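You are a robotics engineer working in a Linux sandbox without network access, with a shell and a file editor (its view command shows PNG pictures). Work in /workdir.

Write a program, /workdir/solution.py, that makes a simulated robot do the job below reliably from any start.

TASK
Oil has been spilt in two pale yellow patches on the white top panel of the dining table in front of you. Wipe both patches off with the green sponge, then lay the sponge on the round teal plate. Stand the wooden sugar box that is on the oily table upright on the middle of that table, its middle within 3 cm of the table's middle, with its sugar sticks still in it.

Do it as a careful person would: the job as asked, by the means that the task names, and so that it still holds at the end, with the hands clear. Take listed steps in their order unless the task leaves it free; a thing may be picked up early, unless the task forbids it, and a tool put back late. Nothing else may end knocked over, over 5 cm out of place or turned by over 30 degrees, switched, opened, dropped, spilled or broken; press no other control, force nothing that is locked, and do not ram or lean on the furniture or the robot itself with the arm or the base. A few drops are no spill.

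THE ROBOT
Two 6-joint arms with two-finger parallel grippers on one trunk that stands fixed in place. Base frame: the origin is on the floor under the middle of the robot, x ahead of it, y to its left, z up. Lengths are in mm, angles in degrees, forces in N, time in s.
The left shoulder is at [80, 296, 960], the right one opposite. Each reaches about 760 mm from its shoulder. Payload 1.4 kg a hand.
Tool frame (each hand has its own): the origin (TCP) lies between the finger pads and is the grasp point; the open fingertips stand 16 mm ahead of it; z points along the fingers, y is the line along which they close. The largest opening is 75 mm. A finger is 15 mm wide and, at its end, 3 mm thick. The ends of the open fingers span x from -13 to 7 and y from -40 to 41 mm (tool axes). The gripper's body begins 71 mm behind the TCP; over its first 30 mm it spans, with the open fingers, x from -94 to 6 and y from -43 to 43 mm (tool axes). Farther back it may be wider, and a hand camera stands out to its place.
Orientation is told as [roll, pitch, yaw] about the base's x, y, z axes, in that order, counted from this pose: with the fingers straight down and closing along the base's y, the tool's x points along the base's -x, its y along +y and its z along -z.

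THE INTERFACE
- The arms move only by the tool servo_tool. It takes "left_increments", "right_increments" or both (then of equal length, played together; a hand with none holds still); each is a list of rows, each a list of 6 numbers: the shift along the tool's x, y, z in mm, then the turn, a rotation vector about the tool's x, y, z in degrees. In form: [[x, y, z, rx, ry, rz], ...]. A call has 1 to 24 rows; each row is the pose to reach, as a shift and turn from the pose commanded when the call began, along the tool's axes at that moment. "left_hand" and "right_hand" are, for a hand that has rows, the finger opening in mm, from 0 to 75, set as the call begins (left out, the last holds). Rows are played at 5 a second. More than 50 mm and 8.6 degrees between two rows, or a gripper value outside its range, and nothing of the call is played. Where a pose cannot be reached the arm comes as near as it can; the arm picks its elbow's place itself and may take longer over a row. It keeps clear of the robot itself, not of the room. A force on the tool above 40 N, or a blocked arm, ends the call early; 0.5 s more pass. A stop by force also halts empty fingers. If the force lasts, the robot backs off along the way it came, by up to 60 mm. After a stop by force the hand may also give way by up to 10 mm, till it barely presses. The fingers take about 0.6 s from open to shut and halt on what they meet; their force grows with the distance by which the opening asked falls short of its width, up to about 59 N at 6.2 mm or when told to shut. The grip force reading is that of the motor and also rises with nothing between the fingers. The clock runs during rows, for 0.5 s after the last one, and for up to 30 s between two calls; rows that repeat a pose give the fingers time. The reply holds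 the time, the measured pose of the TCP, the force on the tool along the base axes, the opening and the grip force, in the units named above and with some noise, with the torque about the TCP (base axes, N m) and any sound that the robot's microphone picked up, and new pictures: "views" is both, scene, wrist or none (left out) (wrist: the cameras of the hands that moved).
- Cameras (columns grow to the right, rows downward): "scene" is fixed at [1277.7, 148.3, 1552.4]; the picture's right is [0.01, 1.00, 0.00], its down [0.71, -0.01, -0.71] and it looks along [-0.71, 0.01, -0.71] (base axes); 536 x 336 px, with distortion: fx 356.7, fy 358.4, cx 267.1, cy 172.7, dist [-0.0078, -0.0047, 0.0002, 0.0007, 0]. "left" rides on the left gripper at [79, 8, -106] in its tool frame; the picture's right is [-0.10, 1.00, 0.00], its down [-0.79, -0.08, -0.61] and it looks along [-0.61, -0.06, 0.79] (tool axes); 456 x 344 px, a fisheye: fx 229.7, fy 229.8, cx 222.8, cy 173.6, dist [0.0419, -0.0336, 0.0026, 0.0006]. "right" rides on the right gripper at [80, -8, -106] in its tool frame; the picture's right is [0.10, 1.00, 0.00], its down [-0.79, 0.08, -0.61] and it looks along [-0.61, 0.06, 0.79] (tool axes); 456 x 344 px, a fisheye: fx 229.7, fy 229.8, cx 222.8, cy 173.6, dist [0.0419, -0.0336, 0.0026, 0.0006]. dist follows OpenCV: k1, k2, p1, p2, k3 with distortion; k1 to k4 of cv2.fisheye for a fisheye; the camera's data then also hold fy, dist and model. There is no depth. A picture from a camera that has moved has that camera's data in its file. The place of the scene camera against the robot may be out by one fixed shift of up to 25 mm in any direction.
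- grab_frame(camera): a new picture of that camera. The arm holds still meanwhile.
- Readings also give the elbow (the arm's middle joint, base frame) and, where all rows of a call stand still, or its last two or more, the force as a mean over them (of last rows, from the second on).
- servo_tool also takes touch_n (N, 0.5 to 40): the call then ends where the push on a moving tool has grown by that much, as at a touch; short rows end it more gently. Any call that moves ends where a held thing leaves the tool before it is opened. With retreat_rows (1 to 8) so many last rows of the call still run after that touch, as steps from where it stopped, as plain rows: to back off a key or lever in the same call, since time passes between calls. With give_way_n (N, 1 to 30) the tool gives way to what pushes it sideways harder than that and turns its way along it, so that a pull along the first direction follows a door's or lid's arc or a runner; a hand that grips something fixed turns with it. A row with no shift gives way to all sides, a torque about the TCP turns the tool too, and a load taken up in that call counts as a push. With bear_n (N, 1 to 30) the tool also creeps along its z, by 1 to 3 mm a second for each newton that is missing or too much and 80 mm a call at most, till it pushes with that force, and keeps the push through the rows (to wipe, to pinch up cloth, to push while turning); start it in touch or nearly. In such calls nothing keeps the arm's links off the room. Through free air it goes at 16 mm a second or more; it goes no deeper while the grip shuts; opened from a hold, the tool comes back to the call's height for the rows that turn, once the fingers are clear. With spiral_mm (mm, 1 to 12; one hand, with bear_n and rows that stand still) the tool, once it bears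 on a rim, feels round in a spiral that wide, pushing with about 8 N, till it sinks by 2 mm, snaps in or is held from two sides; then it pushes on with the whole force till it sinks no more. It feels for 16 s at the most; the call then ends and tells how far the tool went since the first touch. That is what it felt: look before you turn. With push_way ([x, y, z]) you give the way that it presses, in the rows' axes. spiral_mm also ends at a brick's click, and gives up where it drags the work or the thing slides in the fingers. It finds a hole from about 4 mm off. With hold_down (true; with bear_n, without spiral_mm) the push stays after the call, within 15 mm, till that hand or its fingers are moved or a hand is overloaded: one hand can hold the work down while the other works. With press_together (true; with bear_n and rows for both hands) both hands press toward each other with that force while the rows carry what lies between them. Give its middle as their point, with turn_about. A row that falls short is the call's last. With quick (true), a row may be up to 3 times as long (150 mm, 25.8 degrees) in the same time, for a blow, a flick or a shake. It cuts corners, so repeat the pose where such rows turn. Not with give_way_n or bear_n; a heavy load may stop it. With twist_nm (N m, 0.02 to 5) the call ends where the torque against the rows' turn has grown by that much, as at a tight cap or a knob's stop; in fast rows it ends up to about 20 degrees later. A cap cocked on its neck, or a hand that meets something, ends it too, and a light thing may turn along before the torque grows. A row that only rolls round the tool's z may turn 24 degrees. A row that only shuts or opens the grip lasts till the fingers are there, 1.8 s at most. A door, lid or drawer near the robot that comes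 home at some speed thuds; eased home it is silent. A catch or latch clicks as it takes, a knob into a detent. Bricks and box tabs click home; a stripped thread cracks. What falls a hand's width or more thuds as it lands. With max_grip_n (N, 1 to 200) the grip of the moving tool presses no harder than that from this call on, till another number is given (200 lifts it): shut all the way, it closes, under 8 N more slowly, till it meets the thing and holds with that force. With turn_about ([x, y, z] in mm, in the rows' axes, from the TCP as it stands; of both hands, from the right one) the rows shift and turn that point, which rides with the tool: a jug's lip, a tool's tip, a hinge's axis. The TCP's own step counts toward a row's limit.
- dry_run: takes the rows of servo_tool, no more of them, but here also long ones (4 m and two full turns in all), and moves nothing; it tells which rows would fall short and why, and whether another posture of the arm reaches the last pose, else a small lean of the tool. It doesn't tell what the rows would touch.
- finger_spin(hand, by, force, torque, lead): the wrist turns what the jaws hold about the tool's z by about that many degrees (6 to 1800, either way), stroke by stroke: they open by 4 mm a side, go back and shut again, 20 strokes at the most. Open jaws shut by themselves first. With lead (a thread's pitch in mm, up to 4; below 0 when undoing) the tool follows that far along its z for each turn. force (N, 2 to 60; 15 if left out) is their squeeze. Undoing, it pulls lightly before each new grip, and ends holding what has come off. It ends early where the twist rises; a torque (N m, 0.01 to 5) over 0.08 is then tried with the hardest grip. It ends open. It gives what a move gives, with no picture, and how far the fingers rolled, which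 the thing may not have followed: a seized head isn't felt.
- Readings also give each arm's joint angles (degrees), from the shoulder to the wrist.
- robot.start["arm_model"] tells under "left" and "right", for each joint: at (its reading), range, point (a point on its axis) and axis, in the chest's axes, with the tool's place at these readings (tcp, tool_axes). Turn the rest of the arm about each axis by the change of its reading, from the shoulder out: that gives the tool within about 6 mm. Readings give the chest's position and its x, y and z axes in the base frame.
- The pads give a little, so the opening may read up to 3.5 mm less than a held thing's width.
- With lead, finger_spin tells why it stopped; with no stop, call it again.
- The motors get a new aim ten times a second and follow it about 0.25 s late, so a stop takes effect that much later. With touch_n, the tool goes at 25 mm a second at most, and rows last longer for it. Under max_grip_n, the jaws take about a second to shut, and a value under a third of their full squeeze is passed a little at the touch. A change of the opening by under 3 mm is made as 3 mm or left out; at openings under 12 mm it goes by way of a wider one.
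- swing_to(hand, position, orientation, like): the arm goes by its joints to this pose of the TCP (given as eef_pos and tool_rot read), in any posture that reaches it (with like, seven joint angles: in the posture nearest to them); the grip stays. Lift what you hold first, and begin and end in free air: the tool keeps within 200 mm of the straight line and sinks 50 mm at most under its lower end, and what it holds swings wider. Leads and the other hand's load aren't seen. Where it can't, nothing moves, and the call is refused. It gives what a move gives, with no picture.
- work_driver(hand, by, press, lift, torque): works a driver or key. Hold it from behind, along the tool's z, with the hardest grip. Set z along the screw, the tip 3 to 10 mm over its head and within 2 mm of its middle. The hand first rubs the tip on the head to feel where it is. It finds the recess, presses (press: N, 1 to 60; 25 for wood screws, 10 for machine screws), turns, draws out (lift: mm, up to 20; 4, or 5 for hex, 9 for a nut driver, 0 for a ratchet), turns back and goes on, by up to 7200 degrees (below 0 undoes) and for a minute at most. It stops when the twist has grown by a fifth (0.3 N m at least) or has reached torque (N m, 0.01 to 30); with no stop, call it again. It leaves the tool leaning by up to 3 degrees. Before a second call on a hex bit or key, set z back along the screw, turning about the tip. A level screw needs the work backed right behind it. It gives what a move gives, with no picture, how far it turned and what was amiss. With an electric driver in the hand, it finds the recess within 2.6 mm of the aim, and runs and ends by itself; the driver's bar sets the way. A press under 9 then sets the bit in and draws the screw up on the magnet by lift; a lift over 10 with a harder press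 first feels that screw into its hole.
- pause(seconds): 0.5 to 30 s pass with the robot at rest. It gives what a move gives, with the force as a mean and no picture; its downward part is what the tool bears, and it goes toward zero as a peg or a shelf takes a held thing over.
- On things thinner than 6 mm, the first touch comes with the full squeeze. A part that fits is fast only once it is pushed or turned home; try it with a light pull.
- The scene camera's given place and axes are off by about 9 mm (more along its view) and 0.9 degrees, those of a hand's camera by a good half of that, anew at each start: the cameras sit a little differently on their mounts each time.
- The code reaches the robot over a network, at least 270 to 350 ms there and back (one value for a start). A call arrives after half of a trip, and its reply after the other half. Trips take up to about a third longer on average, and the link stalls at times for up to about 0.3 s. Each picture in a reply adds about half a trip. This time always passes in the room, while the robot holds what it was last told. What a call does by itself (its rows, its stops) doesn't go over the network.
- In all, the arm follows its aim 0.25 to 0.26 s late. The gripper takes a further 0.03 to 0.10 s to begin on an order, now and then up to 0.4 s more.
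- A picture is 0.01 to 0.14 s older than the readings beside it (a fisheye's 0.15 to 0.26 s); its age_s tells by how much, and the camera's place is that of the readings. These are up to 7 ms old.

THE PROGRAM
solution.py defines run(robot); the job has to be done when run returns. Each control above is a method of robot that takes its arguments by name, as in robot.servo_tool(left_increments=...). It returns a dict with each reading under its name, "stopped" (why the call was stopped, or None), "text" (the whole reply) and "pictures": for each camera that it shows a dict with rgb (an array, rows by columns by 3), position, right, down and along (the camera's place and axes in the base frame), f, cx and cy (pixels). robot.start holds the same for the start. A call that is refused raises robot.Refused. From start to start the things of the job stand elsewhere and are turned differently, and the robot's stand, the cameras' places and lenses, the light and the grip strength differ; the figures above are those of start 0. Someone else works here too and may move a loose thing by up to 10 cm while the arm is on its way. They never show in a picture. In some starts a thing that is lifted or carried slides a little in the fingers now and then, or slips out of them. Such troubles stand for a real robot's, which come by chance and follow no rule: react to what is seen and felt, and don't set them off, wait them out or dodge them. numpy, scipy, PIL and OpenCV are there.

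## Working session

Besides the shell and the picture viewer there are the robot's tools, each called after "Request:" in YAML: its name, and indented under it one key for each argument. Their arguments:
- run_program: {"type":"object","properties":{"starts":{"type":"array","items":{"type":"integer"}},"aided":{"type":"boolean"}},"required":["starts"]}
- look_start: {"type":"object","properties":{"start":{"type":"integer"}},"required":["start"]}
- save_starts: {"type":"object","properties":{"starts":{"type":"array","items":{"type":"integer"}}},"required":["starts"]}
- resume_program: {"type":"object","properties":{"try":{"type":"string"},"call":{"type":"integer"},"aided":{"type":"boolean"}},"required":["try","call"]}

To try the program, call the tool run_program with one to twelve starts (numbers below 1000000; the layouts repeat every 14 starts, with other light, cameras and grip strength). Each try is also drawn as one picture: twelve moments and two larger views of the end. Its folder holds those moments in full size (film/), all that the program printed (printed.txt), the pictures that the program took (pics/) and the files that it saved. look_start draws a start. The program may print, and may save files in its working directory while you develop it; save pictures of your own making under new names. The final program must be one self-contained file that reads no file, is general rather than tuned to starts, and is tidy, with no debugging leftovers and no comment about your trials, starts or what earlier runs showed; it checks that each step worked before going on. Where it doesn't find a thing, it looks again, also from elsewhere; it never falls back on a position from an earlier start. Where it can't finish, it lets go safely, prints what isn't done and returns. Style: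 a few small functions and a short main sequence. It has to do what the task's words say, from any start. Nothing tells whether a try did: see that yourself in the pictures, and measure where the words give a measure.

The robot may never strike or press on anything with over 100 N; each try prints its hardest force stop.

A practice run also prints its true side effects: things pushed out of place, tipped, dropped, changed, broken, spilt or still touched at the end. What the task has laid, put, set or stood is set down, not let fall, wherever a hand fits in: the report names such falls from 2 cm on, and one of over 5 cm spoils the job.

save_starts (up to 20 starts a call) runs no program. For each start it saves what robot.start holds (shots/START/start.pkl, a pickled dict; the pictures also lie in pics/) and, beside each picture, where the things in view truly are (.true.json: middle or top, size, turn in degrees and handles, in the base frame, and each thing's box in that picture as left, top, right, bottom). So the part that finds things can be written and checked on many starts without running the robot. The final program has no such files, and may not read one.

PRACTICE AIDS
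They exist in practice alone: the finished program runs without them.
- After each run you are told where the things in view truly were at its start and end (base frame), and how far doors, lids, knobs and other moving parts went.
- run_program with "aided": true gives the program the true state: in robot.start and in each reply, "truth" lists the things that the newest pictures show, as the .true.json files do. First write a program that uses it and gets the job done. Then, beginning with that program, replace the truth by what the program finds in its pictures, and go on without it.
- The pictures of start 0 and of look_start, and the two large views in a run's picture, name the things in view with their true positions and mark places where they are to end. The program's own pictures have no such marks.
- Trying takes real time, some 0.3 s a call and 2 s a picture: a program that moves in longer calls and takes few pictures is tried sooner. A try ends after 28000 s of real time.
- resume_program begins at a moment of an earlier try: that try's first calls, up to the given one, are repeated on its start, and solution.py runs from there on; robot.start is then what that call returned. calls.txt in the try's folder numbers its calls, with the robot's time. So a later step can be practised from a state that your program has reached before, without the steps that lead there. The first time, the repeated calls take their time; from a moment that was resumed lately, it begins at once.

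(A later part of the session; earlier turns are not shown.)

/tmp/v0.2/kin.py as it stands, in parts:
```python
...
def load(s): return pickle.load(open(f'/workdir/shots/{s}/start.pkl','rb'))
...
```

Request:
run_program:
  starts: [0,2,13,3]
  aided: true

```text
start 0: the program ran to its end; ended at 223 s after 119 calls; force stops 0; side effects: none; picture: runs/009_start0/film.png
truly, at the start (base frame, mm): sponge middle [334.0, -64.0, 766.0]; teal plate middle [377.0, 308.0, 758.0], turned 15.0 degrees; wooden sugar box middle [615.0, 223.0, 777.0], turned 0.0 degrees; first dining table top [605.0, 90.0, 750.0], turned 0.0 degrees; sugar stick middle [615.0, 248.0, 759.0], turned 0.0 degrees; sugar stick middle [615.0, 223.0, 759.0], turned 0.0 degrees; sugar stick middle [615.0, 198.0, 759.0], turned 0.0 degrees
truly, at the end (base frame, mm): sponge middle [376.0, 303.0, 772.0]; teal plate middle [377.0, 308.0, 758.0], turned 15.0 degrees; wooden sugar box middle [613.0, 95.0, 777.0], turned -1.0 degrees; first dining table top [605.0, 90.0, 750.0], turned 0.0 degrees
.5 59.3N  {'bear_n': 1.5} 
  113 t214.2 l n6 [628.5 145.7 810.2] [-0.6, -27.1, 0.7] F[-2.3, 0.5, 0.0] gap 74.8 0.1N 75  
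  114 t216.1 l n5 [624.4 143.6 843.7] [0.2, -23.1, -0.3] F[-12.5, 3.6, -0.3] gap 74.8 0.0N   
  115 t217.6 l n4 [621.2 145.1 883.6] [0.2, -23.2, -0.2] F[7.6, -2.9, -0.6] gap 74.8 0.2N   ["left hand out of reach, approached as far as the arm can: row 3 (row 3: the arm can't take that pose from this posture; short by 11.0 mm and 0.0 degrees)"]
  116 t220.7 l n11 [315.3 402.8 982.6] [0.2, -0.5, -0.3] F[-1.7, -2.1, -0.5] gap 74.8 0.0N   
## box_centred
    [117] scene  sponge [396 308   1] 0.95 plate [402 311   2] 0.94 box [639 100  -1] 0.95 table [631.8  93.7  -0.1]
## box_centred -> True
## sponge_laid
    [118] scene  sponge [396 308   2] 0.94 plate [403 311   0] 0.94 box [639 101   0] 0.96 table [631.8  93.7  -0.1]
    [119] scene  sponge [396 308   2] 0.94 plate [402 311   3] 0.95 box [639 101   0] 0.96 table [631.8  93.7  -0.1]
## sponge_laid -> True
## let_go




























































































































































































































































































































































































































































































































































































































































































































































































































































































































































































































































































































































































































































































































































































































































































































































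end

start 2: the program ran to its end; ended at 318 s after 175 calls; force stops 0; side effects: none; picture: runs/009_start2/film.png
truly, at the start (base frame, mm): sponge middle [459.0, -67.0, 766.0]; teal plate middle [375.0, 323.0, 758.0], turned 72.0 degrees; wooden sugar box middle [712.0, 183.0, 777.0], turned 0.0 degrees; first dining table top [605.0, 90.0, 750.0], turned 0.0 degrees; sugar stick middle [712.0, 208.0, 759.0], turned 0.0 degrees; sugar stick middle [712.0, 183.0, 759.0], turned 0.0 degrees; sugar stick middle [712.0, 158.0, 759.0], turned 0.0 degrees
truly, at the end (base frame, mm): sponge middle [379.0, 317.0, 772.0]; teal plate middle [375.0, 323.0, 758.0], turned 72.0 degrees; wooden sugar box middle [620.0, 98.0, 777.0], turned -2.0 degrees; first dining table top [605.0, 90.0, 750.0], turned 0.0 degrees
ble [605.6  92.6  -0.7]
    [168] wrist box [608.2  99.3 756.7  -1.1] score 0.56
    offset left [-1.6 -3.6 -3.6]
Setback: the box has moved
## let_go
  169 t308.5 l n6 [594.5 153.5 826.2] [0.3, -29.4, 0.7] F[2.0, -0.2, 1.4] gap 74.7 0.0N 75  
  170 t310.6 l n6 [592.1 154.5 860.8] [0.6, -28.7, 0.6] F[1.5, 0.1, -1.3] gap 74.7 0.1N   
  171 t312.2 l n4 [592.5 155.6 945.2] [-0.3, -30.7, 1.8] F[-2.7, 0.9, -4.2] gap 74.7 0.0N   
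  172 t315.2 l n10 [291.8 401.9 987.6] [0.1, -0.6, 0.3] F[0.2, -0.8, -2.4] gap 74.7 0.0N   
## box_centred
    [173] scene  sponge [377 321  -2] 0.96 plate [381 328  -1] 0.96 box [618 103  -3] 0.96 table [605.6  92.6  -0.7]
## box_centred -> False
## sponge_laid
    [174] scene  sponge [377 321  -2] 0.96 plate [380 327   1] 0.96 box [618 103  -2] 0.96 table [605.6  92.6  -0.7]
    [175] scene  sponge [378 321  -2] 0.95 plate [381 327   1] 0.96 box [618 103  -2] 0.98 table [605.6  92.6  -0.7]
## sponge_laid -> True
## let_go
Not done: stand the box in the middle




























































































































































































































































































































































































































































































































































































































































































































































































































































































































































































































































































































































































































































































































































































































































































































































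end

start 13: the program ran to its end; ended at 224 s after 122 calls; force stops 0; side effects: none; picture: runs/009_start13/film.png
truly, at the start (base frame, mm): sponge middle [450.0, -100.0, 766.0]; teal plate middle [372.0, 305.0, 758.0], turned -157.0 degrees; wooden sugar box middle [660.0, 293.0, 777.0], turned 0.0 degrees; first dining table top [605.0, 90.0, 750.0], turned 0.0 degrees
truly, at the end (base frame, mm): sponge middle [371.0, 291.0, 772.0]; teal plate middle [372.0, 305.0, 758.0], turned -157.0 degrees; wooden sugar box middle [617.0, 93.0, 777.0], turned -1.0 degrees; first dining table top [605.0, 90.0, 750.0], turned 0.0 degrees
4 l n3 [575.4 130.8 803.8] [-0.1, -35.6, 0.9] F[1.2, -0.9, -1.2] gap 5.6 53.7N   
  115 t212.3 l n10 [577.8 128.8 792.3] [-0.9, -36.2, 1.3] F[-0.2, 0.6, 0.9] gap 5.6 54.0N  {'bear_n': 1.5} 
  116 t214.8 l n6 [580.6 128.  793. ] [-1.3, -36.9, 1.5] F[-4.4, 2.1, 1.0] gap 75.0 0.1N 75  
  117 t216.7 l n5 [578.7 128.5 829. ] [0.0, -33.6, 0.7] F[-2.2, 0.9, -2.0] gap 75.0 0.0N   
  118 t218.5 l n4 [580.2 127.8 911. ] [0.0, -33.9, 0.7] F[7.6, -1.9, -0.6] gap 75.0 0.1N   
  119 t221.6 l n11 [262.6 388.6 976.1] [-0.5, -0.5, 0.0] F[1.3, 1.2, 1.0] gap 75.0 0.0N   
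## box_centred
    [120] scene  sponge [334 279  -1] 0.95 plate [347 292  -1] 0.91 box [594  83  -1] 0.94 table [581.3  80.    0.7]
## box_centred -> True
## sponge_laid
    [121] scene  sponge [334 279  -1] 0.95 plate [347 293   2] 0.91 box [595  83  -1] 0.95 table [581.3  80.    0.7]
    [122] scene  sponge [334 279  -1] 0.96 plate [344 292  -2] 0.91 box [595  83  -1] 0.95 table [581.3  80.    0.7]
## sponge_laid -> True
## let_go




























































































































































































































































































































































































































































































































































































































































































































































































































































































































































































































































































































































































































































































































































































































































































































































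end

start 3: the program ran to its end; ended at 184 s after 102 calls; force stops 0; side effects: none; picture: runs/009_start3/film.png
truly, at the start (base frame, mm): sponge middle [500.0, -150.0, 766.0]; teal plate middle [406.0, 141.0, 758.0], turned -93.0 degrees; wooden sugar box middle [679.0, 273.0, 777.0], turned 0.0 degrees; first dining table top [655.0, 40.0, 750.0], turned 0.0 degrees; sugar stick middle [679.0, 248.0, 759.0], turned 0.0 degrees; sugar stick middle [679.0, 273.0, 759.0], turned 0.0 degrees; sugar stick middle [679.0, 298.0, 759.0], turned 0.0 degrees
truly, at the end (base frame, mm): sponge middle [415.0, 155.0, 773.0]; teal plate middle [406.0, 141.0, 758.0], turned -94.0 degrees; wooden sugar box middle [660.0, 36.0, 777.0], turned 1.0 degrees; first dining table top [655.0, 40.0, 750.0], turned 0.0 degrees
, -39.4, 0.5] F[-4.0, 1.7, 1.8] gap 5.6 55.7N  {'bear_n': 1.5} 
  96 t174.1 l n6 [654.   99.1 786.6] [-1.7, -40.3, 1.1] F[0.4, 0.0, 2.0] gap 75.0 0.0N 75  
  97 t176.0 l n5 [653.   99.4 833.6] [-0.2, -38.0, 0.1] F[-9.5, 4.3, 0.2] gap 75.0 0.0N   
  98 t177.7 l n4 [652.1 100.8 903.1] [0.0, -37.9, -0.2] F[-8.5, 2.8, -0.7] gap 75.0 0.0N   ['left hand out of reach, approached as far as the arm can: row 4 (row 4: the arm is stretched; short by 11.0 mm and 0.0 degrees)']
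  99 t180.9 l n12 [309.7 412.3 981.2] [0.4, 0.2, -0.2] F[3.1, 0.9, 0.3] gap 75.0 0.0N   
## box_centred
    [100] scene  sponge [423 173  54] 0.95 plate [423 153   0] 0.90 box [680  48   0] 0.96 table [671.3  51.7  -0.2]
## box_centred -> True
## sponge_laid
    [101] scene  sponge [423 173  58] 0.93 plate [424 153   0] 0.91 box [679  48   0] 0.95 table [671.3  51.7  -0.2]
    [102] scene  sponge [423 173  54] 0.95 plate [424 152   0] 0.92 box [679  47   0] 0.95 table [671.3  51.7  -0.2]
## sponge_laid -> True
## let_go




























































































































































































































































































































































































































































































































































































































































































































































































































































































































































































































































































































































































































































































































































































































































































































































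end
```

```bash
cd /workdir; grep -v '^$' runs/009_start2/printed.txt | cut -c1-230 | awk '/^## centre_box/{f=1} f' | head -n 120
```

```text
## centre_box
  102 t181.4 l n10 [551.  221.  911.2] [-0.1, -11.3, -10.8] F[-13.3, 2.5, -2.7] gap 74.7 0.1N   
  103 t182.5 l n1 [551.4 220.7 911.2] [-0.1, -11.3, -10.9] F[-7.0, 1.5, -1.9] gap 74.7 0.0N  {'views': 'both'} 
    [103] scene  sponge [378 321  -2] 0.94 plate [380 327   1] 0.96 box [711 187  -1] 0.97 table [605.6  92.6  -0.7]
    mount left [ 5.   3.3 -0.5]
    [103] wrist box [713.2 202.9 745.9   2.8] score 0.95
    offset left [-5.6  4.7  2.9]
  104 t185.9 l n7 [667.4 236.1 833.8] [0.5, -38.1, 1.9] F[4.7, -0.8, 1.6] gap 74.7 0.1N   
  105 t186.9 l n1 [667.1 236.3 832.8] [0.5, -38.0, 1.9] F[-0.9, -0.1, 1.7] gap 74.7 0.1N  {'views': 'both'} 
    [105] scene  sponge [378 321  -2] 0.95 plate [380 327   1] 0.97 box [713 188   0] 0.70 table [605.6  92.6  -0.7]
    [105] wrist box [699.6 177.7 748.    0.2] score 0.58
    offset left [-5.6  4.7  2.9]
  106 t189.1 l n1 [669.5 242.2 822.7] [0.3, -37.4, 0.8] F[-16.1, 0.7, 0.6] gap 74.7 0.0N   
  107 t190.2 l n1 [673.3 241.2 828.1] [0.0, -38.2, 0.1] F[-9.1, 0.2, -0.1] gap 74.7 0.0N   
  108 t191.6 l n3 [678.4 241.1 804.2] [0.0, -38.1, 0.1] F[-14.3, 0.6, 1.3] gap 74.7 0.2N   
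  109 t192.6 l n1 [680.2 240.5 799.7] [-0.1, -38.0, 0.2] F[-9.6, 0.4, 0.0] gap 74.7 0.0N   
  110 t194.1 l n3 [680.6 240.6 788.1] [0.1, -37.6, 0.1] F[-13.3, 1.4, 1.5] gap 74.7 0.1N   
  111 t196.9 l n8 [686.9 237.8 792.7] [-1.3, -39.0, 0.9] F[-3.2, 0.9, 2.0] gap 5.6 56.8N 0 {'max_grip_n': 200} 
  112 t198.1 l n2 [683.8 239.1 798.1] [-0.1, -37.4, 0.1] F[-9.8, 1.4, 0.1] gap 5.6 57.5N   
  113 t199.4 l n2 [682.2 240.  801.7] [0.6, -36.3, -0.5] F[-15.0, 0.7, -0.8] gap 5.6 57.4N   
  114 t200.4 l n1 [684.5 239.3 801. ] [0.7, -37.1, -0.3] F[-8.0, 1.3, -1.9] gap 5.6 56.9N   
  115 t201.4 l n1 [685.3 238.9 801. ] [0.6, -37.3, -0.2] F[1.5, 0.5, -1.6] gap 5.6 57.0N   
  116 t202.5 l n1 [685.9 238.6 801.7] [0.5, -37.5, -0.2] F[15.1, -1.6, -3.6] gap 5.6 57.2N   
  117 t205.3 l n10 [579.5 147.  804.3] [0.5, -37.5, -1.3] F[6.9, -2.5, -2.9] gap 5.6 57.5N   
## put_down
  118 t206.6 l n2 [582.7 145.6 803.2] [-0.2, -38.8, -0.6] F[2.1, -0.2, -1.5] gap 5.6 57.1N   
  119 t209.4 l n10 [589.8 142.1 801. ] [-1.5, -40.8, 0.3] F[-3.2, 2.3, 2.3] gap 5.6 56.8N  {'bear_n': 1.5} 
  120 t211.8 l n6 [593.4 140.9 801.8] [-2.0, -41.9, 0.7] F[-0.1, 0.2, 0.7] gap 74.7 0.1N 75  
  121 t213.7 l n5 [588.7 142.6 834.7] [0.6, -36.5, -1.0] F[-5.1, 2.3, -1.9] gap 74.7 0.1N   
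  122 t215.3 l n4 [590.3 142.1 914. ] [0.1, -38.0, -0.7] F[-1.2, 0.0, -2.4] gap 74.7 0.0N   
  123 t218.1 l n10 [297.8 394.1 980.5] [-0.3, -1.3, 0.1] F[5.7, 0.8, 2.5] gap 74.7 0.1N   
## box_centred
    [124] scene  sponge [377 321  -1] 0.96 plate [380 327   1] 0.97 box [618 103  -3] 0.96 table [605.6  92.6  -0.7]
## box_centred -> False
## centre_box
  125 t222.0 l n11 [524.7 134.9 905.2] [-0.4, -10.7, -19.4] F[-12.3, 5.6, -2.3] gap 74.7 0.0N   
  126 t223.1 l n1 [524.7 134.7 905.4] [-0.4, -10.7, -19.5] F[-7.3, 3.2, -1.4] gap 74.7 0.1N  {'views': 'both'} 
    [126] scene  sponge [378 321  -2] 0.96 plate [380 327   2] 0.96 box [618 103  -3] 0.91 table [605.6  92.6  -0.7]
    [126] wrist box [623.1  96.9 747.5   1.2] score 0.86
    offset left [-0.3 -1.3  0.4]
  127 t226.2 l n5 [593.6 151.3 823. ] [0.6, -29.0, 0.0] F[-4.2, 1.7, 1.4] gap 74.7 0.2N   
  128 t227.2 l n1 [595.5 157.7 821.4] [0.5, -29.3, 1.0] F[9.5, -4.2, -1.5] gap 74.7 0.1N   
  129 t228.3 l n1 [595.4 156.6 824.6] [0.3, -29.5, 1.3] F[-3.3, 1.8, -1.8] gap 74.7 0.0N   
  130 t229.3 l n1 [595.6 156.9 824.9] [0.3, -29.5, 1.3] F[1.3, 0.1, -2.9] gap 74.7 0.1N  {'views': 'both'} 
    [130] scene  sponge [377 321  -2] 0.95 plate [380 327   2] 0.97 box [673 102  -1] 0.43 table [605.6  92.6  -0.7]
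    [130] wrist box [606.6  96.7 753.2  -1.2] score 0.54
    offset left [-0.3 -1.3  0.4]
Setback: the box has moved
## let_go
  131 t232.6 l n6 [595.8 156.8 825.1] [0.3, -29.6, 1.3] F[0.3, -0.1, -2.1] gap 74.7 0.0N 75  
  132 t234.6 l n6 [595.9 157.4 874.8] [-0.2, -30.3, 1.6] F[1.8, -0.3, -2.4] gap 74.7 0.1N   
  133 t236.2 l n4 [597.8 157.6 976.9] [-1.1, -32.6, 2.1] F[-9.1, 2.3, -2.4] gap 74.7 0.0N   
  134 t239.1 l n10 [293.5 402.5 979. ] [0.4, 1.1, -0.4] F[4.5, 0.9, -0.8] gap 74.7 0.1N   
## box_centred
    [135] scene  sponge [377 321  -2] 0.96 plate [380 327   2] 0.96 box [618 103  -2] 0.95 table [605.6  92.6  -0.7]
## box_centred -> False
## centre_box
  136 t242.9 l n11 [519.6 138.5 902.9] [-0.3, -10.3, -19.7] F[-12.5, 4.1, -3.3] gap 74.7 0.1N   
  137 t244.0 l n1 [520.  137.8 902.4] [-0.3, -10.3, -19.8] F[-7.7, 3.5, -2.0] gap 74.7 0.0N  {'views': 'both'} 
    [137] scene  sponge [377 321  -2] 0.96 plate [380 327   2] 0.96 box [618 103  -3] 0.91 table [605.6  92.6  -0.7]
    [137] wrist box [616.9 101.1 747.7   1.2] score 0.96
    offset left [-1.3 -3.5 -1.9]
  138 t247.1 l n5 [592.8 153.6 823.2] [0.5, -29.0, 0.5] F[-4.4, 0.7, 0.1] gap 74.7 0.1N   
  139 t248.1 l n1 [594.4 156.6 823.6] [0.4, -29.1, 1.0] F[-7.7, 1.8, -0.8] gap 74.7 0.1N   
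  140 t249.1 l n1 [597.  155.8 825.5] [0.1, -30.1, 1.3] F[4.9, -2.3, -2.1] gap 74.7 0.1N   
  141 t250.2 l n1 [597.  155.8 825.4] [0.1, -30.1, 1.3] F[5.2, -1.2, -1.4] gap 74.7 0.0N  {'views': 'both'} 
    [141] scene  sponge [377 321  -2] 0.95 plate [380 327   1] 0.97 box [647  74  83] 0.48 table [605.6  92.6  -0.7]
    [141] wrist box [610.5  99.2 754.3  -1.6] score 0.60
    offset left [-1.3 -3.5 -1.9]
Setback: the box has moved
## let_go
  142 t253.2 l n6 [597.  155.9 825.6] [0.0, -30.1, 1.3] F[5.0, -1.6, -0.8] gap 74.7 0.0N 75  
  143 t255.0 l n5 [597.2 156.2 874. ] [0.0, -30.2, 1.3] F[-3.9, 0.9, -3.5] gap 74.7 0.0N   
  144 t256.7 l n4 [599.3 156.4 972.6] [-0.7, -31.8, 1.8] F[-11.5, 3.4, -4.6] gap 74.7 0.1N   
  145 t259.6 l n10 [292.  402.7 979.1] [0.4, 0.7, 0.2] F[5.6, 2.6, 1.4] gap 74.7 0.1N   
## box_centred
    [146] scene  sponge [377 321  -2] 0.96 plate [381 327   2] 0.96 box [618 103  -3] 0.96 table [605.6  92.6  -0.7]
## box_centred -> False
## centre_box
  147 t263.5 l n11 [520.8 140.5 906. ] [-0.6, -10.7, -19.8] F[-13.2, 4.2, -2.9] gap 74.7 0.1N   
  148 t264.6 l n1 [520.7 140.3 906.1] [-0.6, -10.7, -19.8] F[-8.7, 3.9, -2.2] gap 74.7 0.1N  {'views': 'both'} 
    [148] scene  sponge [377 321  -2] 0.95 plate [380 327   3] 0.97 box [618 103  -3] 0.90 table [605.6  92.6  -0.7]
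    [148] wrist box [618.  103.8 749.    1.3] score 0.97
    offset left [-1.1 -2.6 -2.9]
  149 t267.5 l n5 [593.5 151.4 826.7] [0.5, -29.2, 0.2] F[-4.7, 0.9, 1.3] gap 74.7 0.1N   
  150 t268.6 l n1 [593.5 151.4 826.8] [0.5, -29.2, 0.2] F[-0.2, 0.4, 1.1] gap 74.7 0.1N  {'views': 'both'} 
    [150] scene  sponge [378 321  -1] 0.95 plate [380 327   3] 0.97 box [647  74  83] 0.50 table [605.6  92.6  -0.7]
    [150] wrist box [603.   99.3 756.5  -1. ] score 0.55
    offset left [-1.1 -2.6 -2.9]
Setback: the box has moved
## let_go
  151 t271.6 l n6 [593.5 151.6 826.7] [0.5, -29.2, 0.2] F[-1.1, 0.1, 0.8] gap 74.7 0.2N 75  
  152 t273.7 l n6 [592.3 153.9 862.3] [0.6, -29.0, 1.3] F[-7.1, 1.6, -1.4] gap 74.7 0.1N   
  153 t275.3 l n4 [593.  154.2 950.8] [-0.3, -31.2, 1.7] F[-2.8, 0.2, -1.5] gap 74.7 0.1N   
  154 t278.1 l n10 [292.7 400.4 984.3] [-0.1, 0.0, 0.4] F[4.5, 0.8, 0.9] gap 74.7 0.1N   
## box_centred
    [155] scene  sponge [377 321  -1] 0.97 plate [380 327   3] 0.97 box [618 103  -2] 0.95 table [605.6  92.6  -0.7]
## box_centred -> False
## centre_box
  156 t282.0 l n11 [520.1 138.3 906.3] [-0.2, -11.0, -20.0] F[-13.1, 5.3, -3.7] gap 74.7 0.0N   
  157 t283.1 l n1 [520.1 138.2 906.5] [-0.3, -11.0, -20.0] F[-7.1, 2.8, -1.8] gap 74.7 0.0N  {'views': 'both'} 
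    [157] scene  sponge [378 321  -2] 0.95 plate [380 327   3] 0.97 box [618 103  -3] 0.90 table [605.6  92.6  -0.7]
    [157] wrist box [618.1 102.9 749.4   1.2] score 0.97
    offset left [-0.9 -3.1 -3.5]
  158 t286.1 l n5 [593.7 153.6 828.5] [0.6, -29.1, 0.3] F[-7.2, 1.4, 1.3] gap 74.7 0.0N   
  159 t287.1 l n1 [593.7 153.7 828.6] [0.6, -29.1, 0.2] F[-3.6, -0.2, 0.5] gap 74.7 0.0N  {'views': 'both'} 
    [159] scene  sponge [377 321  -2] 0.95 plate [380 327   2] 0.96 box [647  75  83] 0.50 table [605.6  92.6  -0.7]
    [159] wrist box [604.8 100.1 755.4  -1.4] score 0.55
    offset left [-0.9 -3.1 -3.5]
Setback: the box has moved
## let_go
  160 t290.1 l n6 [593.8 153.8 828.5] [0.6, -29.1, 0.3] F[-4.0, 0.6, 0.9] gap 74.7 0.1N 75  
  161 t292.0 l n5 [592.1 154.7 861.5] [0.3, -29.0, 1.2] F[0.9, -0.4, -2.4] gap 74.7 0.0N   
  162 t293.6 l n4 [592.  155.7 942.5] [-0.2, -30.2, 1.5] F[-2.9, 1.7, -3.3] gap 74.7 0.0N   
  163 t296.4 l n10 [291.6 403.3 989.3] [0.4, -1.1, 0.2] F[5.0, 1.5, 0.6] gap 74.7 0.0N   
## box_centred
    [164] scene  sponge [377 321  -1] 0.96 plate [381 327   2] 0.96 box [618 104  -3] 0.97 table [605.6  92.6  -0.7]
## box_centred -> False
## centre_box
  165 t300.3 l n11 [521.3 137.9 906.5] [-0.6, -10.7, -19.8] F[-2.1, 2.2, -0.8] gap 74.7 0.1N   
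```

```bash
cd /workdir; grep -v '^$' runs/009_start0/printed.txt | cut -c1-230 | awk 'NR<32 || /^## oil_gone -> True/{f=1} NR==32{f=0} f' | head -n 150
```

```text
    [0] scene  sponge [360 -60   4] 0.94 plate [401 312   2] 0.94 box [641 228   0] 0.94 table [631.8  93.7  -0.1]
    mount left [  3.1   1.5 -11.4]
    oil scene [array([621., -17.]), array([469.,  32.])]
## oil_gone
## oil_gone -> False
## wipe_oil
    [1] scene  sponge [360 -59   6] 0.97 plate [401 312   1] 0.93 box [641 228   0] 0.97 table [631.8  93.7  -0.1]
  2 t3.2 l n5 [290.  400.  984.2] [0.6, -0.3, 0.3] F[-2.1, -2.2, -0.6] gap 75.0 0.2N   
  3 t6.4 r n11 [334.4 -80.9 900.4] [0.3, -10.0, 40.3] F[-1.1, -1.0, -0.2] gap 75.0 0.0N   
  4 t7.5 r n1 [334.4 -80.8 900.4] [0.3, -10.0, 40.3] F[-2.5, -1.9, -0.2] gap 75.0 0.0N  {'views': 'both'} 
    [4] scene  sponge [360 -59   3] 0.95 plate [401 312   2] 0.93 box [641 228   0] 0.94 table [631.8  93.7  -0.1]
    mount right [ 3.8  0.8 -1.1]
    [4] wrist sponge [338.  -58.4 754.4   7.7] score 0.96
    offset right [-22.1   1.    4.4]
  5 t10.6 r n7 [345.7 -58.8 819.7] [-0.1, -33.8, 8.0] F[1.4, 1.5, 0.8] gap 75.0 0.1N   
  6 t11.8 r n1 [345.6 -58.8 819.7] [-0.1, -33.7, 8.0] F[1.6, 1.3, 0.9] gap 75.0 0.1N  {'views': 'both'} 
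    [6] scene  sponge [360 -59   6] 0.97 plate [401 312   2] 0.94 box [641 228   0] 0.95 table [631.8  93.7  -0.1]
    [6] wrist sponge [352.2 -52.6 756.3   6.2] score 0.94
    offset right [-29.6   7.2  10.7]
  7 t14.0 r n2 [340.9 -62.8 813.9] [-0.6, -33.7, 6.4] F[2.3, 0.1, -1.8] gap 75.0 0.0N   
  8 t15.1 r n1 [342.5 -61.2 819.7] [0.1, -34.4, 6.0] F[0.3, 0.2, -0.7] gap 75.0 0.1N   
  9 t16.6 r n3 [348.9 -56.5 797.7] [0.7, -35.0, 5.5] F[-1.0, 0.2, 1.7] gap 75.0 0.1N   
  10 t17.6 r n1 [348.4 -59.7 790.3] [-0.1, -34.1, 6.6] F[-0.8, 0.0, 1.6] gap 75.0 0.0N   
  11 t19.1 r n3 [350.8 -60.  776.6] [-0.1, -33.6, 6.3] F[-0.2, 0.3, 0.2] gap 75.0 0.1N   
  12 t24.8 r n8 [352.3 -59.3 776.9] [0.2, -33.8, 6.1] F[-0.8, -1.4, 1.8] gap 33.2 8.7N 0 {'max_grip_n': 15} 
    [13] scene  sponge [362 -58   4] 0.89 plate [401 311   0] 0.93 box [641 228   0] 0.94 table [631.8  93.7  -0.1]
## wipe
  14 t27.1 r n3 [348.4 -63.6 785.6] [-0.9, -32.8, 6.8] F[1.7, 1.2, -3.7] gap 30.4 9.4N   
  15 t28.4 r n2 [352.2 -59.3 795.5] [-0.3, -33.8, 6.2] F[0.4, -0.4, -3.2] gap 30.4 8.9N   
  16 t33.1 r n19 [625.8 -48.9 810. ] [0.0, -35.7, 28.9] F[-9.5, -4.7, -0.1] gap 30.4 8.8N   
  17 t34.4 r n2 [621.6 -50.6 796.1] [0.2, -33.9, 29.5] F[-2.2, -0.3, 1.8] gap 30.4 9.1N   
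## oil_gone -> True
## sponge_laid
## sponge_laid -> False
## lay_sponge
    [61] scene  sponge [ 458 -106   36] 0.84 plate [401 312   2] 0.93 box [641 228   0] 0.95 table [631.8  93.7  -0.1]
## pass_sponge
  62 t114.5 r n1 [ 462.8 -111.4  795.6] [0.3, -34.0, 28.1] F[2.1, 0.9, -1.6] gap 30.4 9.4N   
  63 t116.8 r n7 [423.2 -32.3 800.2] [0.2, -34.8, 0.5] F[-2.9, -4.8, -0.2] gap 30.4 9.0N   
  64 t118.0 r n1 [423.1 -30.7 794.7] [0.3, -34.1, -0.4] F[-2.6, -3.6, 0.5] gap 30.4 9.1N   
## put_down
  65 t119.2 r n2 [423.9 -29.5 785.2] [-0.1, -33.9, -0.2] F[-1.1, -2.8, 0.7] gap 30.4 9.1N   
  66 t122.2 r n10 [426.  -27.2 778.7] [0.2, -34.4, -0.4] F[-1.0, -1.2, 4.9] gap 30.6 10.2N  {'bear_n': 1.5} 
  67 t124.6 r n6 [425.6 -28.  774.2] [-0.1, -34.3, -0.2] F[-0.6, -1.6, 1.8] gap 74.6 0.1N 75  
  68 t126.7 r n6 [422.4 -31.6 812.1] [-1.0, -33.2, 0.6] F[-0.3, -0.5, -2.3] gap 74.6 0.0N   
  69 t128.4 r n4 [421.4 -32.8 890.4] [-0.4, -33.8, 0.3] F[-1.5, -2.5, -3.5] gap 74.6 0.0N   
  70 t131.3 r n10 [ 318.7 -401.6  972.7] [0.9, -0.9, 0.0] F[-4.9, 2.2, -3.0] gap 74.6 0.1N   
## sponge_laid
    [71] scene  sponge [435 -31   2] 0.95 plate [401 312   2] 0.93 box [641 228   0] 0.97 table [631.8  93.7  -0.1]
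    [72] scene  sponge [435 -31   2] 0.97 plate [401 312   1] 0.92 box [641 228   0] 0.96 table [631.8  93.7  -0.1]
## sponge_laid -> False
## lay_sponge
    [73] scene  sponge [435 -31   1] 0.96 plate [401 312   2] 0.93 box [641 228   0] 0.96 table [631.8  93.7  -0.1]
    [74] scene  sponge [435 -31   2] 0.96 plate [401 312   2] 0.93 box [641 228   0] 0.94 table [631.8  93.7  -0.1]
  75 t138.5 l n13 [411.3  -8.5 902.4] [-0.3, -10.5, -45.2] F[-6.9, 7.5, -2.2] gap 75.0 0.0N   
  76 t139.6 l n1 [411.3  -8.5 902.5] [-0.4, -10.5, -45.2] F[-5.2, 5.0, -1.9] gap 75.0 0.0N  {'views': 'both'} 
    [76] scene  sponge [435 -31   2] 0.97 plate [401 312   2] 0.93 box [641 228   0] 0.95 table [631.8  93.7  -0.1]
    mount left [  4.2   1.8 -11.7]
    [76] wrist sponge [431.8 -30.3 754.1   3.9] score 0.98
    offset left [-30.1  -5.8   4.4]
  77 t143.2 l n9 [415.  -33.3 818.8] [0.4, -4.7, 3.0] F[0.9, -1.4, 1.3] gap 75.0 0.1N   
  78 t144.2 l n1 [415.  -33.2 818.6] [0.4, -4.7, 3.0] F[-2.7, 2.3, 0.4] gap 75.0 0.1N  {'views': 'both'} 
    [78] scene  sponge [435 -31   2] 0.96 plate [400 312   3] 0.92 box [641 228   0] 0.95 table [631.8  93.7  -0.1]
    mount left [  3.3   1.2 -11.9]
    [78] wrist sponge [437.1 -32.6 753.1   3.3] score 0.96
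    offset left [-28.1  -7.6   7.4]
  79 t146.2 l n1 [416.6 -32.1 818.6] [0.1, -5.1, 3.2] F[0.0, -0.7, 1.2] gap 75.0 0.1N   
  80 t147.7 l n3 [424.6 -31.3 792.1] [0.0, -5.1, 3.9] F[4.2, -5.1, 0.5] gap 75.0 0.0N   
  81 t149.3 l n3 [426.1 -30.4 778.4] [0.3, -4.9, 3.6] F[-8.5, 7.5, 1.5] gap 75.0 0.0N   
  82 t155.2 l n8 [428.3 -32.  781.7] [-0.2, -5.0, 3.4] F[-2.7, 2.1, 2.4] gap 31.2 9.1N 0 {'max_grip_n': 15} 
  83 t157.1 l n5 [423.5 -28.4 797.2] [1.2, -3.8, 3.2] F[-5.4, 4.9, -2.4] gap 28.2 8.7N   
  84 t158.6 l n3 [430.3 -32.7 818.6] [-0.2, -5.3, 3.4] F[5.1, -5.3, -0.4] gap 26.8 9.4N   
  85 t164.3 l n24 [396.2 311.2 817.7] [-0.3, -4.8, 2.1] F[2.8, -1.2, -1.2] gap 26.8 9.2N   
    [86] scene  sponge [365 310   2] 0.81 plate [401 312   3] 0.93 box [642 228   0] 0.92 table [631.8  93.7  -0.1]
## put_down
  87 t166.9 l n4 [396.4 311.5 800.6] [-0.2, -6.3, 1.7] F[0.4, -0.3, 1.5] gap 26.8 9.1N   
  88 t169.8 l n10 [396.6 311.5 789.7] [-0.2, -6.4, 1.6] F[-0.1, 0.4, 2.5] gap 26.8 9.7N  {'bear_n': 1.5} 
  89 t172.1 l n6 [396.2 311.4 788.8] [-0.2, -6.5, 1.5] F[0.1, -0.1, 3.1] gap 74.6 0.1N 75  
  90 t174.0 l n5 [390.9 311.3 829.2] [-0.1, -3.6, 1.4] F[-0.2, 0.1, -3.8] gap 74.6 0.1N   
  91 t175.7 l n4 [391.8 312.7 910.1] [0.1, -5.3, 1.6] F[-0.3, 0.3, -2.5] gap 74.6 0.1N   
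  92 t177.4 l n4 [317.6 405.4 974.1] [0.0, 0.3, 0.5] F[-0.7, -1.5, -3.7] gap 74.6 0.0N   
## sponge_laid
    [93] scene  sponge [396 308   2] 0.93 plate [401 311   2] 0.93 box [641 228   0] 0.94 table [631.8  93.7  -0.1]
    [94] scene  sponge [396 307   0] 0.96 plate [401 312   2] 0.93 box [641 228   0] 0.95 table [631.8  93.7  -0.1]
## sponge_laid -> True
## box_centred
    [95] scene  sponge [396 308   2] 0.95 plate [401 311   1] 0.93 box [641 228   0] 0.95 table [631.8  93.7  -0.1]
## box_centred -> False
## centre_box
  96 t182.9 l n9 [574.7 236.2 906.8] [0.1, -11.2, -8.4] F[-11.8, 2.7, -3.2] gap 74.6 0.0N   
  97 t184.0 l n1 [574.9 235.7 907.3] [0.0, -11.3, -8.5] F[-7.9, 2.3, -1.3] gap 74.6 0.2N  {'views': 'both'} 
    [97] scene  sponge [397 305  -1] 0.40 plate [405 315  -3] 0.60 box [641 228   0] 0.94 table [631.8  93.7  -0.1]
    [97] wrist box [644.2 228.3 745.3   1. ] score 0.98
    offset left [-25.1  -7.2   2.7]
  98 t187.1 l n5 [618.4 280.7 824.7] [0.2, -24.2, 0.5] F[8.4, -0.6, 1.5] gap 74.6 0.1N   
  99 t188.2 l n1 [617.1 280.8 823.1] [0.2, -24.0, 0.5] F[4.2, 0.1, -0.6] gap 74.6 0.1N  {'views': 'both'} 
    [99] scene  sponge None 0.00 plate [403 310  -6] 0.55 box [641 228   0] 0.92 table [631.8  93.7  -0.1]
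    [99] wrist box [643.1 232.5 745.9   0.7] score 0.88
    offset left [-22.9  -2.5  -1.4]
  100 t190.2 l n1 [617.  280.  827.8] [0.2, -24.5, 0.9] F[-4.7, 0.2, -0.1] gap 74.6 0.1N   
  101 t191.3 l n1 [621.7 280.  831.5] [-0.2, -25.4, 1.0] F[-4.7, -0.1, -0.6] gap 74.6 0.0N   
  102 t193.0 l n4 [629.6 280.4 810. ] [-0.2, -26.0, 1.1] F[-4.6, 0.1, 1.6] gap 74.6 0.0N   
  103 t194.0 l n1 [628.7 280.9 801.8] [0.1, -25.2, 0.7] F[0.0, -1.0, 0.8] gap 74.6 0.0N   
  104 t195.5 l n3 [629.5 279.6 787.1] [0.1, -24.8, 0.6] F[-2.2, -0.1, 1.9] gap 74.6 0.0N   
  105 t198.7 l n8 [630.8 279.9 785. ] [0.0, -24.9, 0.7] F[0.9, 0.5, 0.8] gap 5.5 58.8N 0 {'max_grip_n': 200} 
  106 t199.9 l n2 [630.6 279.7 785.8] [0.0, -24.9, 0.6] F[-0.6, -0.4, -2.1] gap 5.5 58.6N   
  107 t201.2 l n2 [622.6 280.2 790.2] [0.1, -22.8, 0.6] F[0.2, 1.0, -4.1] gap 5.5 58.5N   
  108 t202.5 l n2 [625.3 280.9 794.9] [0.4, -23.5, 0.6] F[1.6, 0.7, -3.1] gap 5.5 58.3N   
  109 t205.2 l n9 [631.5 148.4 817.2] [0.3, -27.3, -0.6] F[-9.5, 3.6, -1.4] gap 5.5 58.4N   
  110 t206.5 l n2 [628.9 145.4 811.6] [-0.5, -26.7, 0.7] F[5.7, -0.6, 3.1] gap 5.5 58.9N   
## put_down
  111 t208.4 l n5 [628.7 145.1 810.1] [-0.7, -27.0, 0.7] F[1.4, 0.8, 8.5] gap 5.5 59.1N   
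  112 t211.2 l n10 [628.7 145.  810.5] [-0.7, -27.0, 0.6] F[-1.3, 2.2, 4.1] gap 5.5 59.3N  {'bear_n': 1.5} 
  113 t214.2 l n6 [628.5 145.7 810.2] [-0.6, -27.1, 0.7] F[-2.3, 0.5, 0.0] gap 74.8 0.1N 75  
  114 t216.1 l n5 [624.4 143.6 843.7] [0.2, -23.1, -0.3] F[-12.5, 3.6, -0.3] gap 74.8 0.0N   
  115 t217.6 l n4 [621.2 145.1 883.6] [0.2, -23.2, -0.2] F[7.6, -2.9, -0.6] gap 74.8 0.2N   ["left hand out of reach, approached as far as the arm can: row 3 (row 3: the arm can't take that pose from this posture; short by 11.0 mm
  116 t220.7 l n11 [315.3 402.8 982.6] [0.2, -0.5, -0.3] F[-1.7, -2.1, -0.5] gap 74.8 0.0N   
## box_centred
    [117] scene  sponge [396 308   1] 0.95 plate [402 311   2] 0.94 box [639 100  -1] 0.95 table [631.8  93.7  -0.1]
## box_centred -> True
## sponge_laid
    [118] scene  sponge [396 308   2] 0.94 plate [403 311   0] 0.94 box [639 101   0] 0.96 table [631.8  93.7  -0.1]
    [119] scene  sponge [396 308   2] 0.94 plate [402 311   3] 0.95 box [639 101   0] 0.96 table [631.8  93.7  -0.1]
## sponge_laid -> True
## let_go
end
```

```bash
cd /workdir; cat > solution.py <<'EOF'
import pickle
def run(robot):
    def show(r):
        print(r["clock"], r["left_eef_pos"], r["left_tool_rot"], r["left_contact_force"], r["left_finger_gap"], [(t["centre"], t.get("tilt"), t["foot_top_z"]) for t in r.get("truth", []) if "box" in t["name"]])
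    show(robot.grab_frame(camera="left"))
    for kw in CALLS:
        show(robot.servo_tool(**kw, views="both"))
EOF
python - <<'EOF'
import pickle
L=pickle.load(open('/workdir/runs/009_start0/log.pkl','rb'))
open('/workdir/solution.py','a').write('CALLS = '+repr([L[i][1] for i in range(106,113)])+'\n')
EOF
tail -c 600 solution.py
```

```text
increments': [[3.3, 0.2, 3.62, -0.03, 0.34, 0.13], [6.59, 0.4, 7.25, -0.07, 0.68, 0.27], [9.89, 0.6, 10.87, -0.1, 1.02, 0.4], [13.19, 0.8, 14.49, -0.14, 1.36, 0.54], [16.49, 1.0, 18.12, -0.17, 1.7, 0.67]]}, {'left_increments': [[0.0, 0.0, 0.0, 0.0, 0.0, 0.0], [0.0, 0.0, 0.0, 0.0, 0.0, 0.0], [0.0, 0.0, 0.0, 0.0, 0.0, 0.0], [0.0, 0.0, 0.0, 0.0, 0.0, 0.0], [0.0, 0.0, 0.0, 0.0, 0.0, 0.0], [0.0, 0.0, 0.0, 0.0, 0.0, 0.0], [0.0, 0.0, 0.0, 0.0, 0.0, 0.0], [0.0, 0.0, 0.0, 0.0, 0.0, 0.0], [0.0, 0.0, 0.0, 0.0, 0.0, 0.0], [0.0, 0.0, 0.0, 0.0, 0.0, 0.0]], 'bear_n': 1.5, 'push_way': [0.454, 0.011, 0.891]}]
```

Request:
resume_program:
  try: "009_start0"
  call: 105
  aided: true

```text
start 0: the program crashed; ended at 199 s after 1 calls; force stops 0; side effects: sachet box is still touched; picture: runs/010_start0/film.png
truly, at the start (base frame, mm): sponge middle [334.0, -64.0, 766.0]; teal plate middle [377.0, 308.0, 758.0], turned 15.0 degrees; wooden sugar box middle [615.0, 223.0, 777.0], turned 0.0 degrees; first dining table top [605.0, 90.0, 750.0], turned 0.0 degrees; sugar stick middle [615.0, 248.0, 759.0], turned 0.0 degrees; sugar stick middle [615.0, 223.0, 759.0], turned 0.0 degrees; sugar stick middle [615.0, 198.0, 759.0], turned 0.0 degrees
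truly, at the end (base frame, mm): sponge middle [376.0, 303.0, 772.0]; teal plate middle [377.0, 308.0, 758.0], turned 15.0 degrees; wooden sugar box middle [615.0, 226.0, 777.0], turned -1.0 degrees; first dining table top [605.0, 90.0, 750.0], turned 0.0 degrees; sugar stick middle [615.0, 251.0, 759.0], turned -1.0 degrees; sugar stick middle [615.0, 226.0, 759.0], turned -1.0 degrees; sugar stick middle [615.0, 201.0, 759.0], turned -1.0 degrees; espresso cup middle [850.0, 270.0, 778.0], turned 0.0 degrees
Traceback (most recent call last):
  File "solution.py", line 5, in run
    show(robot.grab_frame(camera="left"))
    ~~~~^^^^^^^^^^^^^^^^^^^^^^^^^^^^^^^^^
  File "solution.py", line 4, in show
    print(r["clock"], r["left_eef_pos"], r["left_tool_rot"], r["left_contact_force"], r["left_finger_gap"], [(t["centre"], t.get("tilt"), t["foot_top_z"]) for t in r.get("truth", []) if "box" in t["name"]])
          ~^^^^^^^^^
KeyError: 'clock'
```

```bash
cd /workdir; sed -i 's/    show(robot.grab_frame(camera="left"))/    robot.grab_frame(camera="left")/' solution.py; head -c 500 solution.py
```

```text
import pickle
def run(robot):
    def show(r):
        print(r["clock"], r["left_eef_pos"], r["left_tool_rot"], r["left_contact_force"], r["left_finger_gap"], [(t["centre"], t.get("tilt"), t["foot_top_z"]) for t in r.get("truth", []) if "box" in t["name"]])
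    robot.grab_frame(camera="left")
    for kw in CALLS:
        show(robot.servo_tool(**kw, views="both"))
CALLS = [{'left_increments': [[-2.95, 0.0, -6.35, -0.01, -0.05, -0.01], [-5.89, 0.0, -12.7, -0.01, -0.1, -0.03]]}, {'left_increments':
```

Request:
resume_program:
  try: "009_start0"
  call: 105
  aided: true

```text
start 0: the program ran to its end; ended at 215 s after 8 calls; force stops 0; side effects: sachet box is still touched; picture: runs/011_start0/film.png
truly, at the start (base frame, mm): sponge middle [334.0, -64.0, 766.0]; teal plate middle [377.0, 308.0, 758.0], turned 15.0 degrees; wooden sugar box middle [615.0, 223.0, 777.0], turned 0.0 degrees; first dining table top [605.0, 90.0, 750.0], turned 0.0 degrees; sugar stick middle [615.0, 248.0, 759.0], turned 0.0 degrees; sugar stick middle [615.0, 223.0, 759.0], turned 0.0 degrees; sugar stick middle [615.0, 198.0, 759.0], turned 0.0 degrees
truly, at the end (base frame, mm): sponge middle [376.0, 303.0, 772.0]; teal plate middle [377.0, 308.0, 758.0], turned 15.0 degrees; wooden sugar box middle [608.0, 94.0, 778.0], turned -1.0 degrees; first dining table top [605.0, 90.0, 750.0], turned 0.0 degrees; sugar stick middle [608.0, 119.0, 759.0], turned -1.0 degrees; sugar stick middle [608.0, 94.0, 759.0], turned -1.0 degrees; sugar stick middle [607.0, 69.0, 759.0], turned -1.0 degrees; espresso cup middle [850.0, 270.0, 778.0], turned 0.0 degrees
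200.5 [607.5, 276.9, 784.7] [0.0, -24.9, 0.6] [0.4, 0.0, -2.2] 5.5 [([615.0, 226.0, 778.0], 0, [750.0, 805.0])]
202.2 [599.2, 278.2, 788.7] [0.1, -22.7, 0.6] [-6.5, 0.3, -2.8] 5.5 [([606.0, 226.0, 781.0], 2, [750.0, 812.0])]
203.9 [602.6, 279.5, 793.8] [0.5, -23.5, 0.7] [4.8, 0.0, -4.5] 5.5 [([609.0, 228.0, 785.0], 2, [755.0, 816.0])]
206.9 [608.3, 145.9, 816.4] [0.2, -27.0, -0.4] [-13.0, 4.8, -2.2] 5.5 [([616.0, 97.0, 809.0], 2, [777.0, 840.0])]
208.6 [600.4, 144.3, 801.1] [0.4, -25.4, 0.0] [0.5, -0.1, 0.9] 5.5 [([608.0, 97.0, 790.0], 1, [761.0, 819.0])]
210.8 [599.2, 142.5, 787.6] [-0.1, -25.2, 0.1] [-9.3, 2.5, 2.0] 5.5 [([607.0, 95.0, 778.0], 1, [750.0, 806.0])]
214.1 [599.8, 141.9, 786.8] [-0.4, -25.2, 0.2] [-2.6, 1.1, 3.0] 5.5 [([608.0, 94.0, 778.0], 0, [750.0, 805.0])]
```

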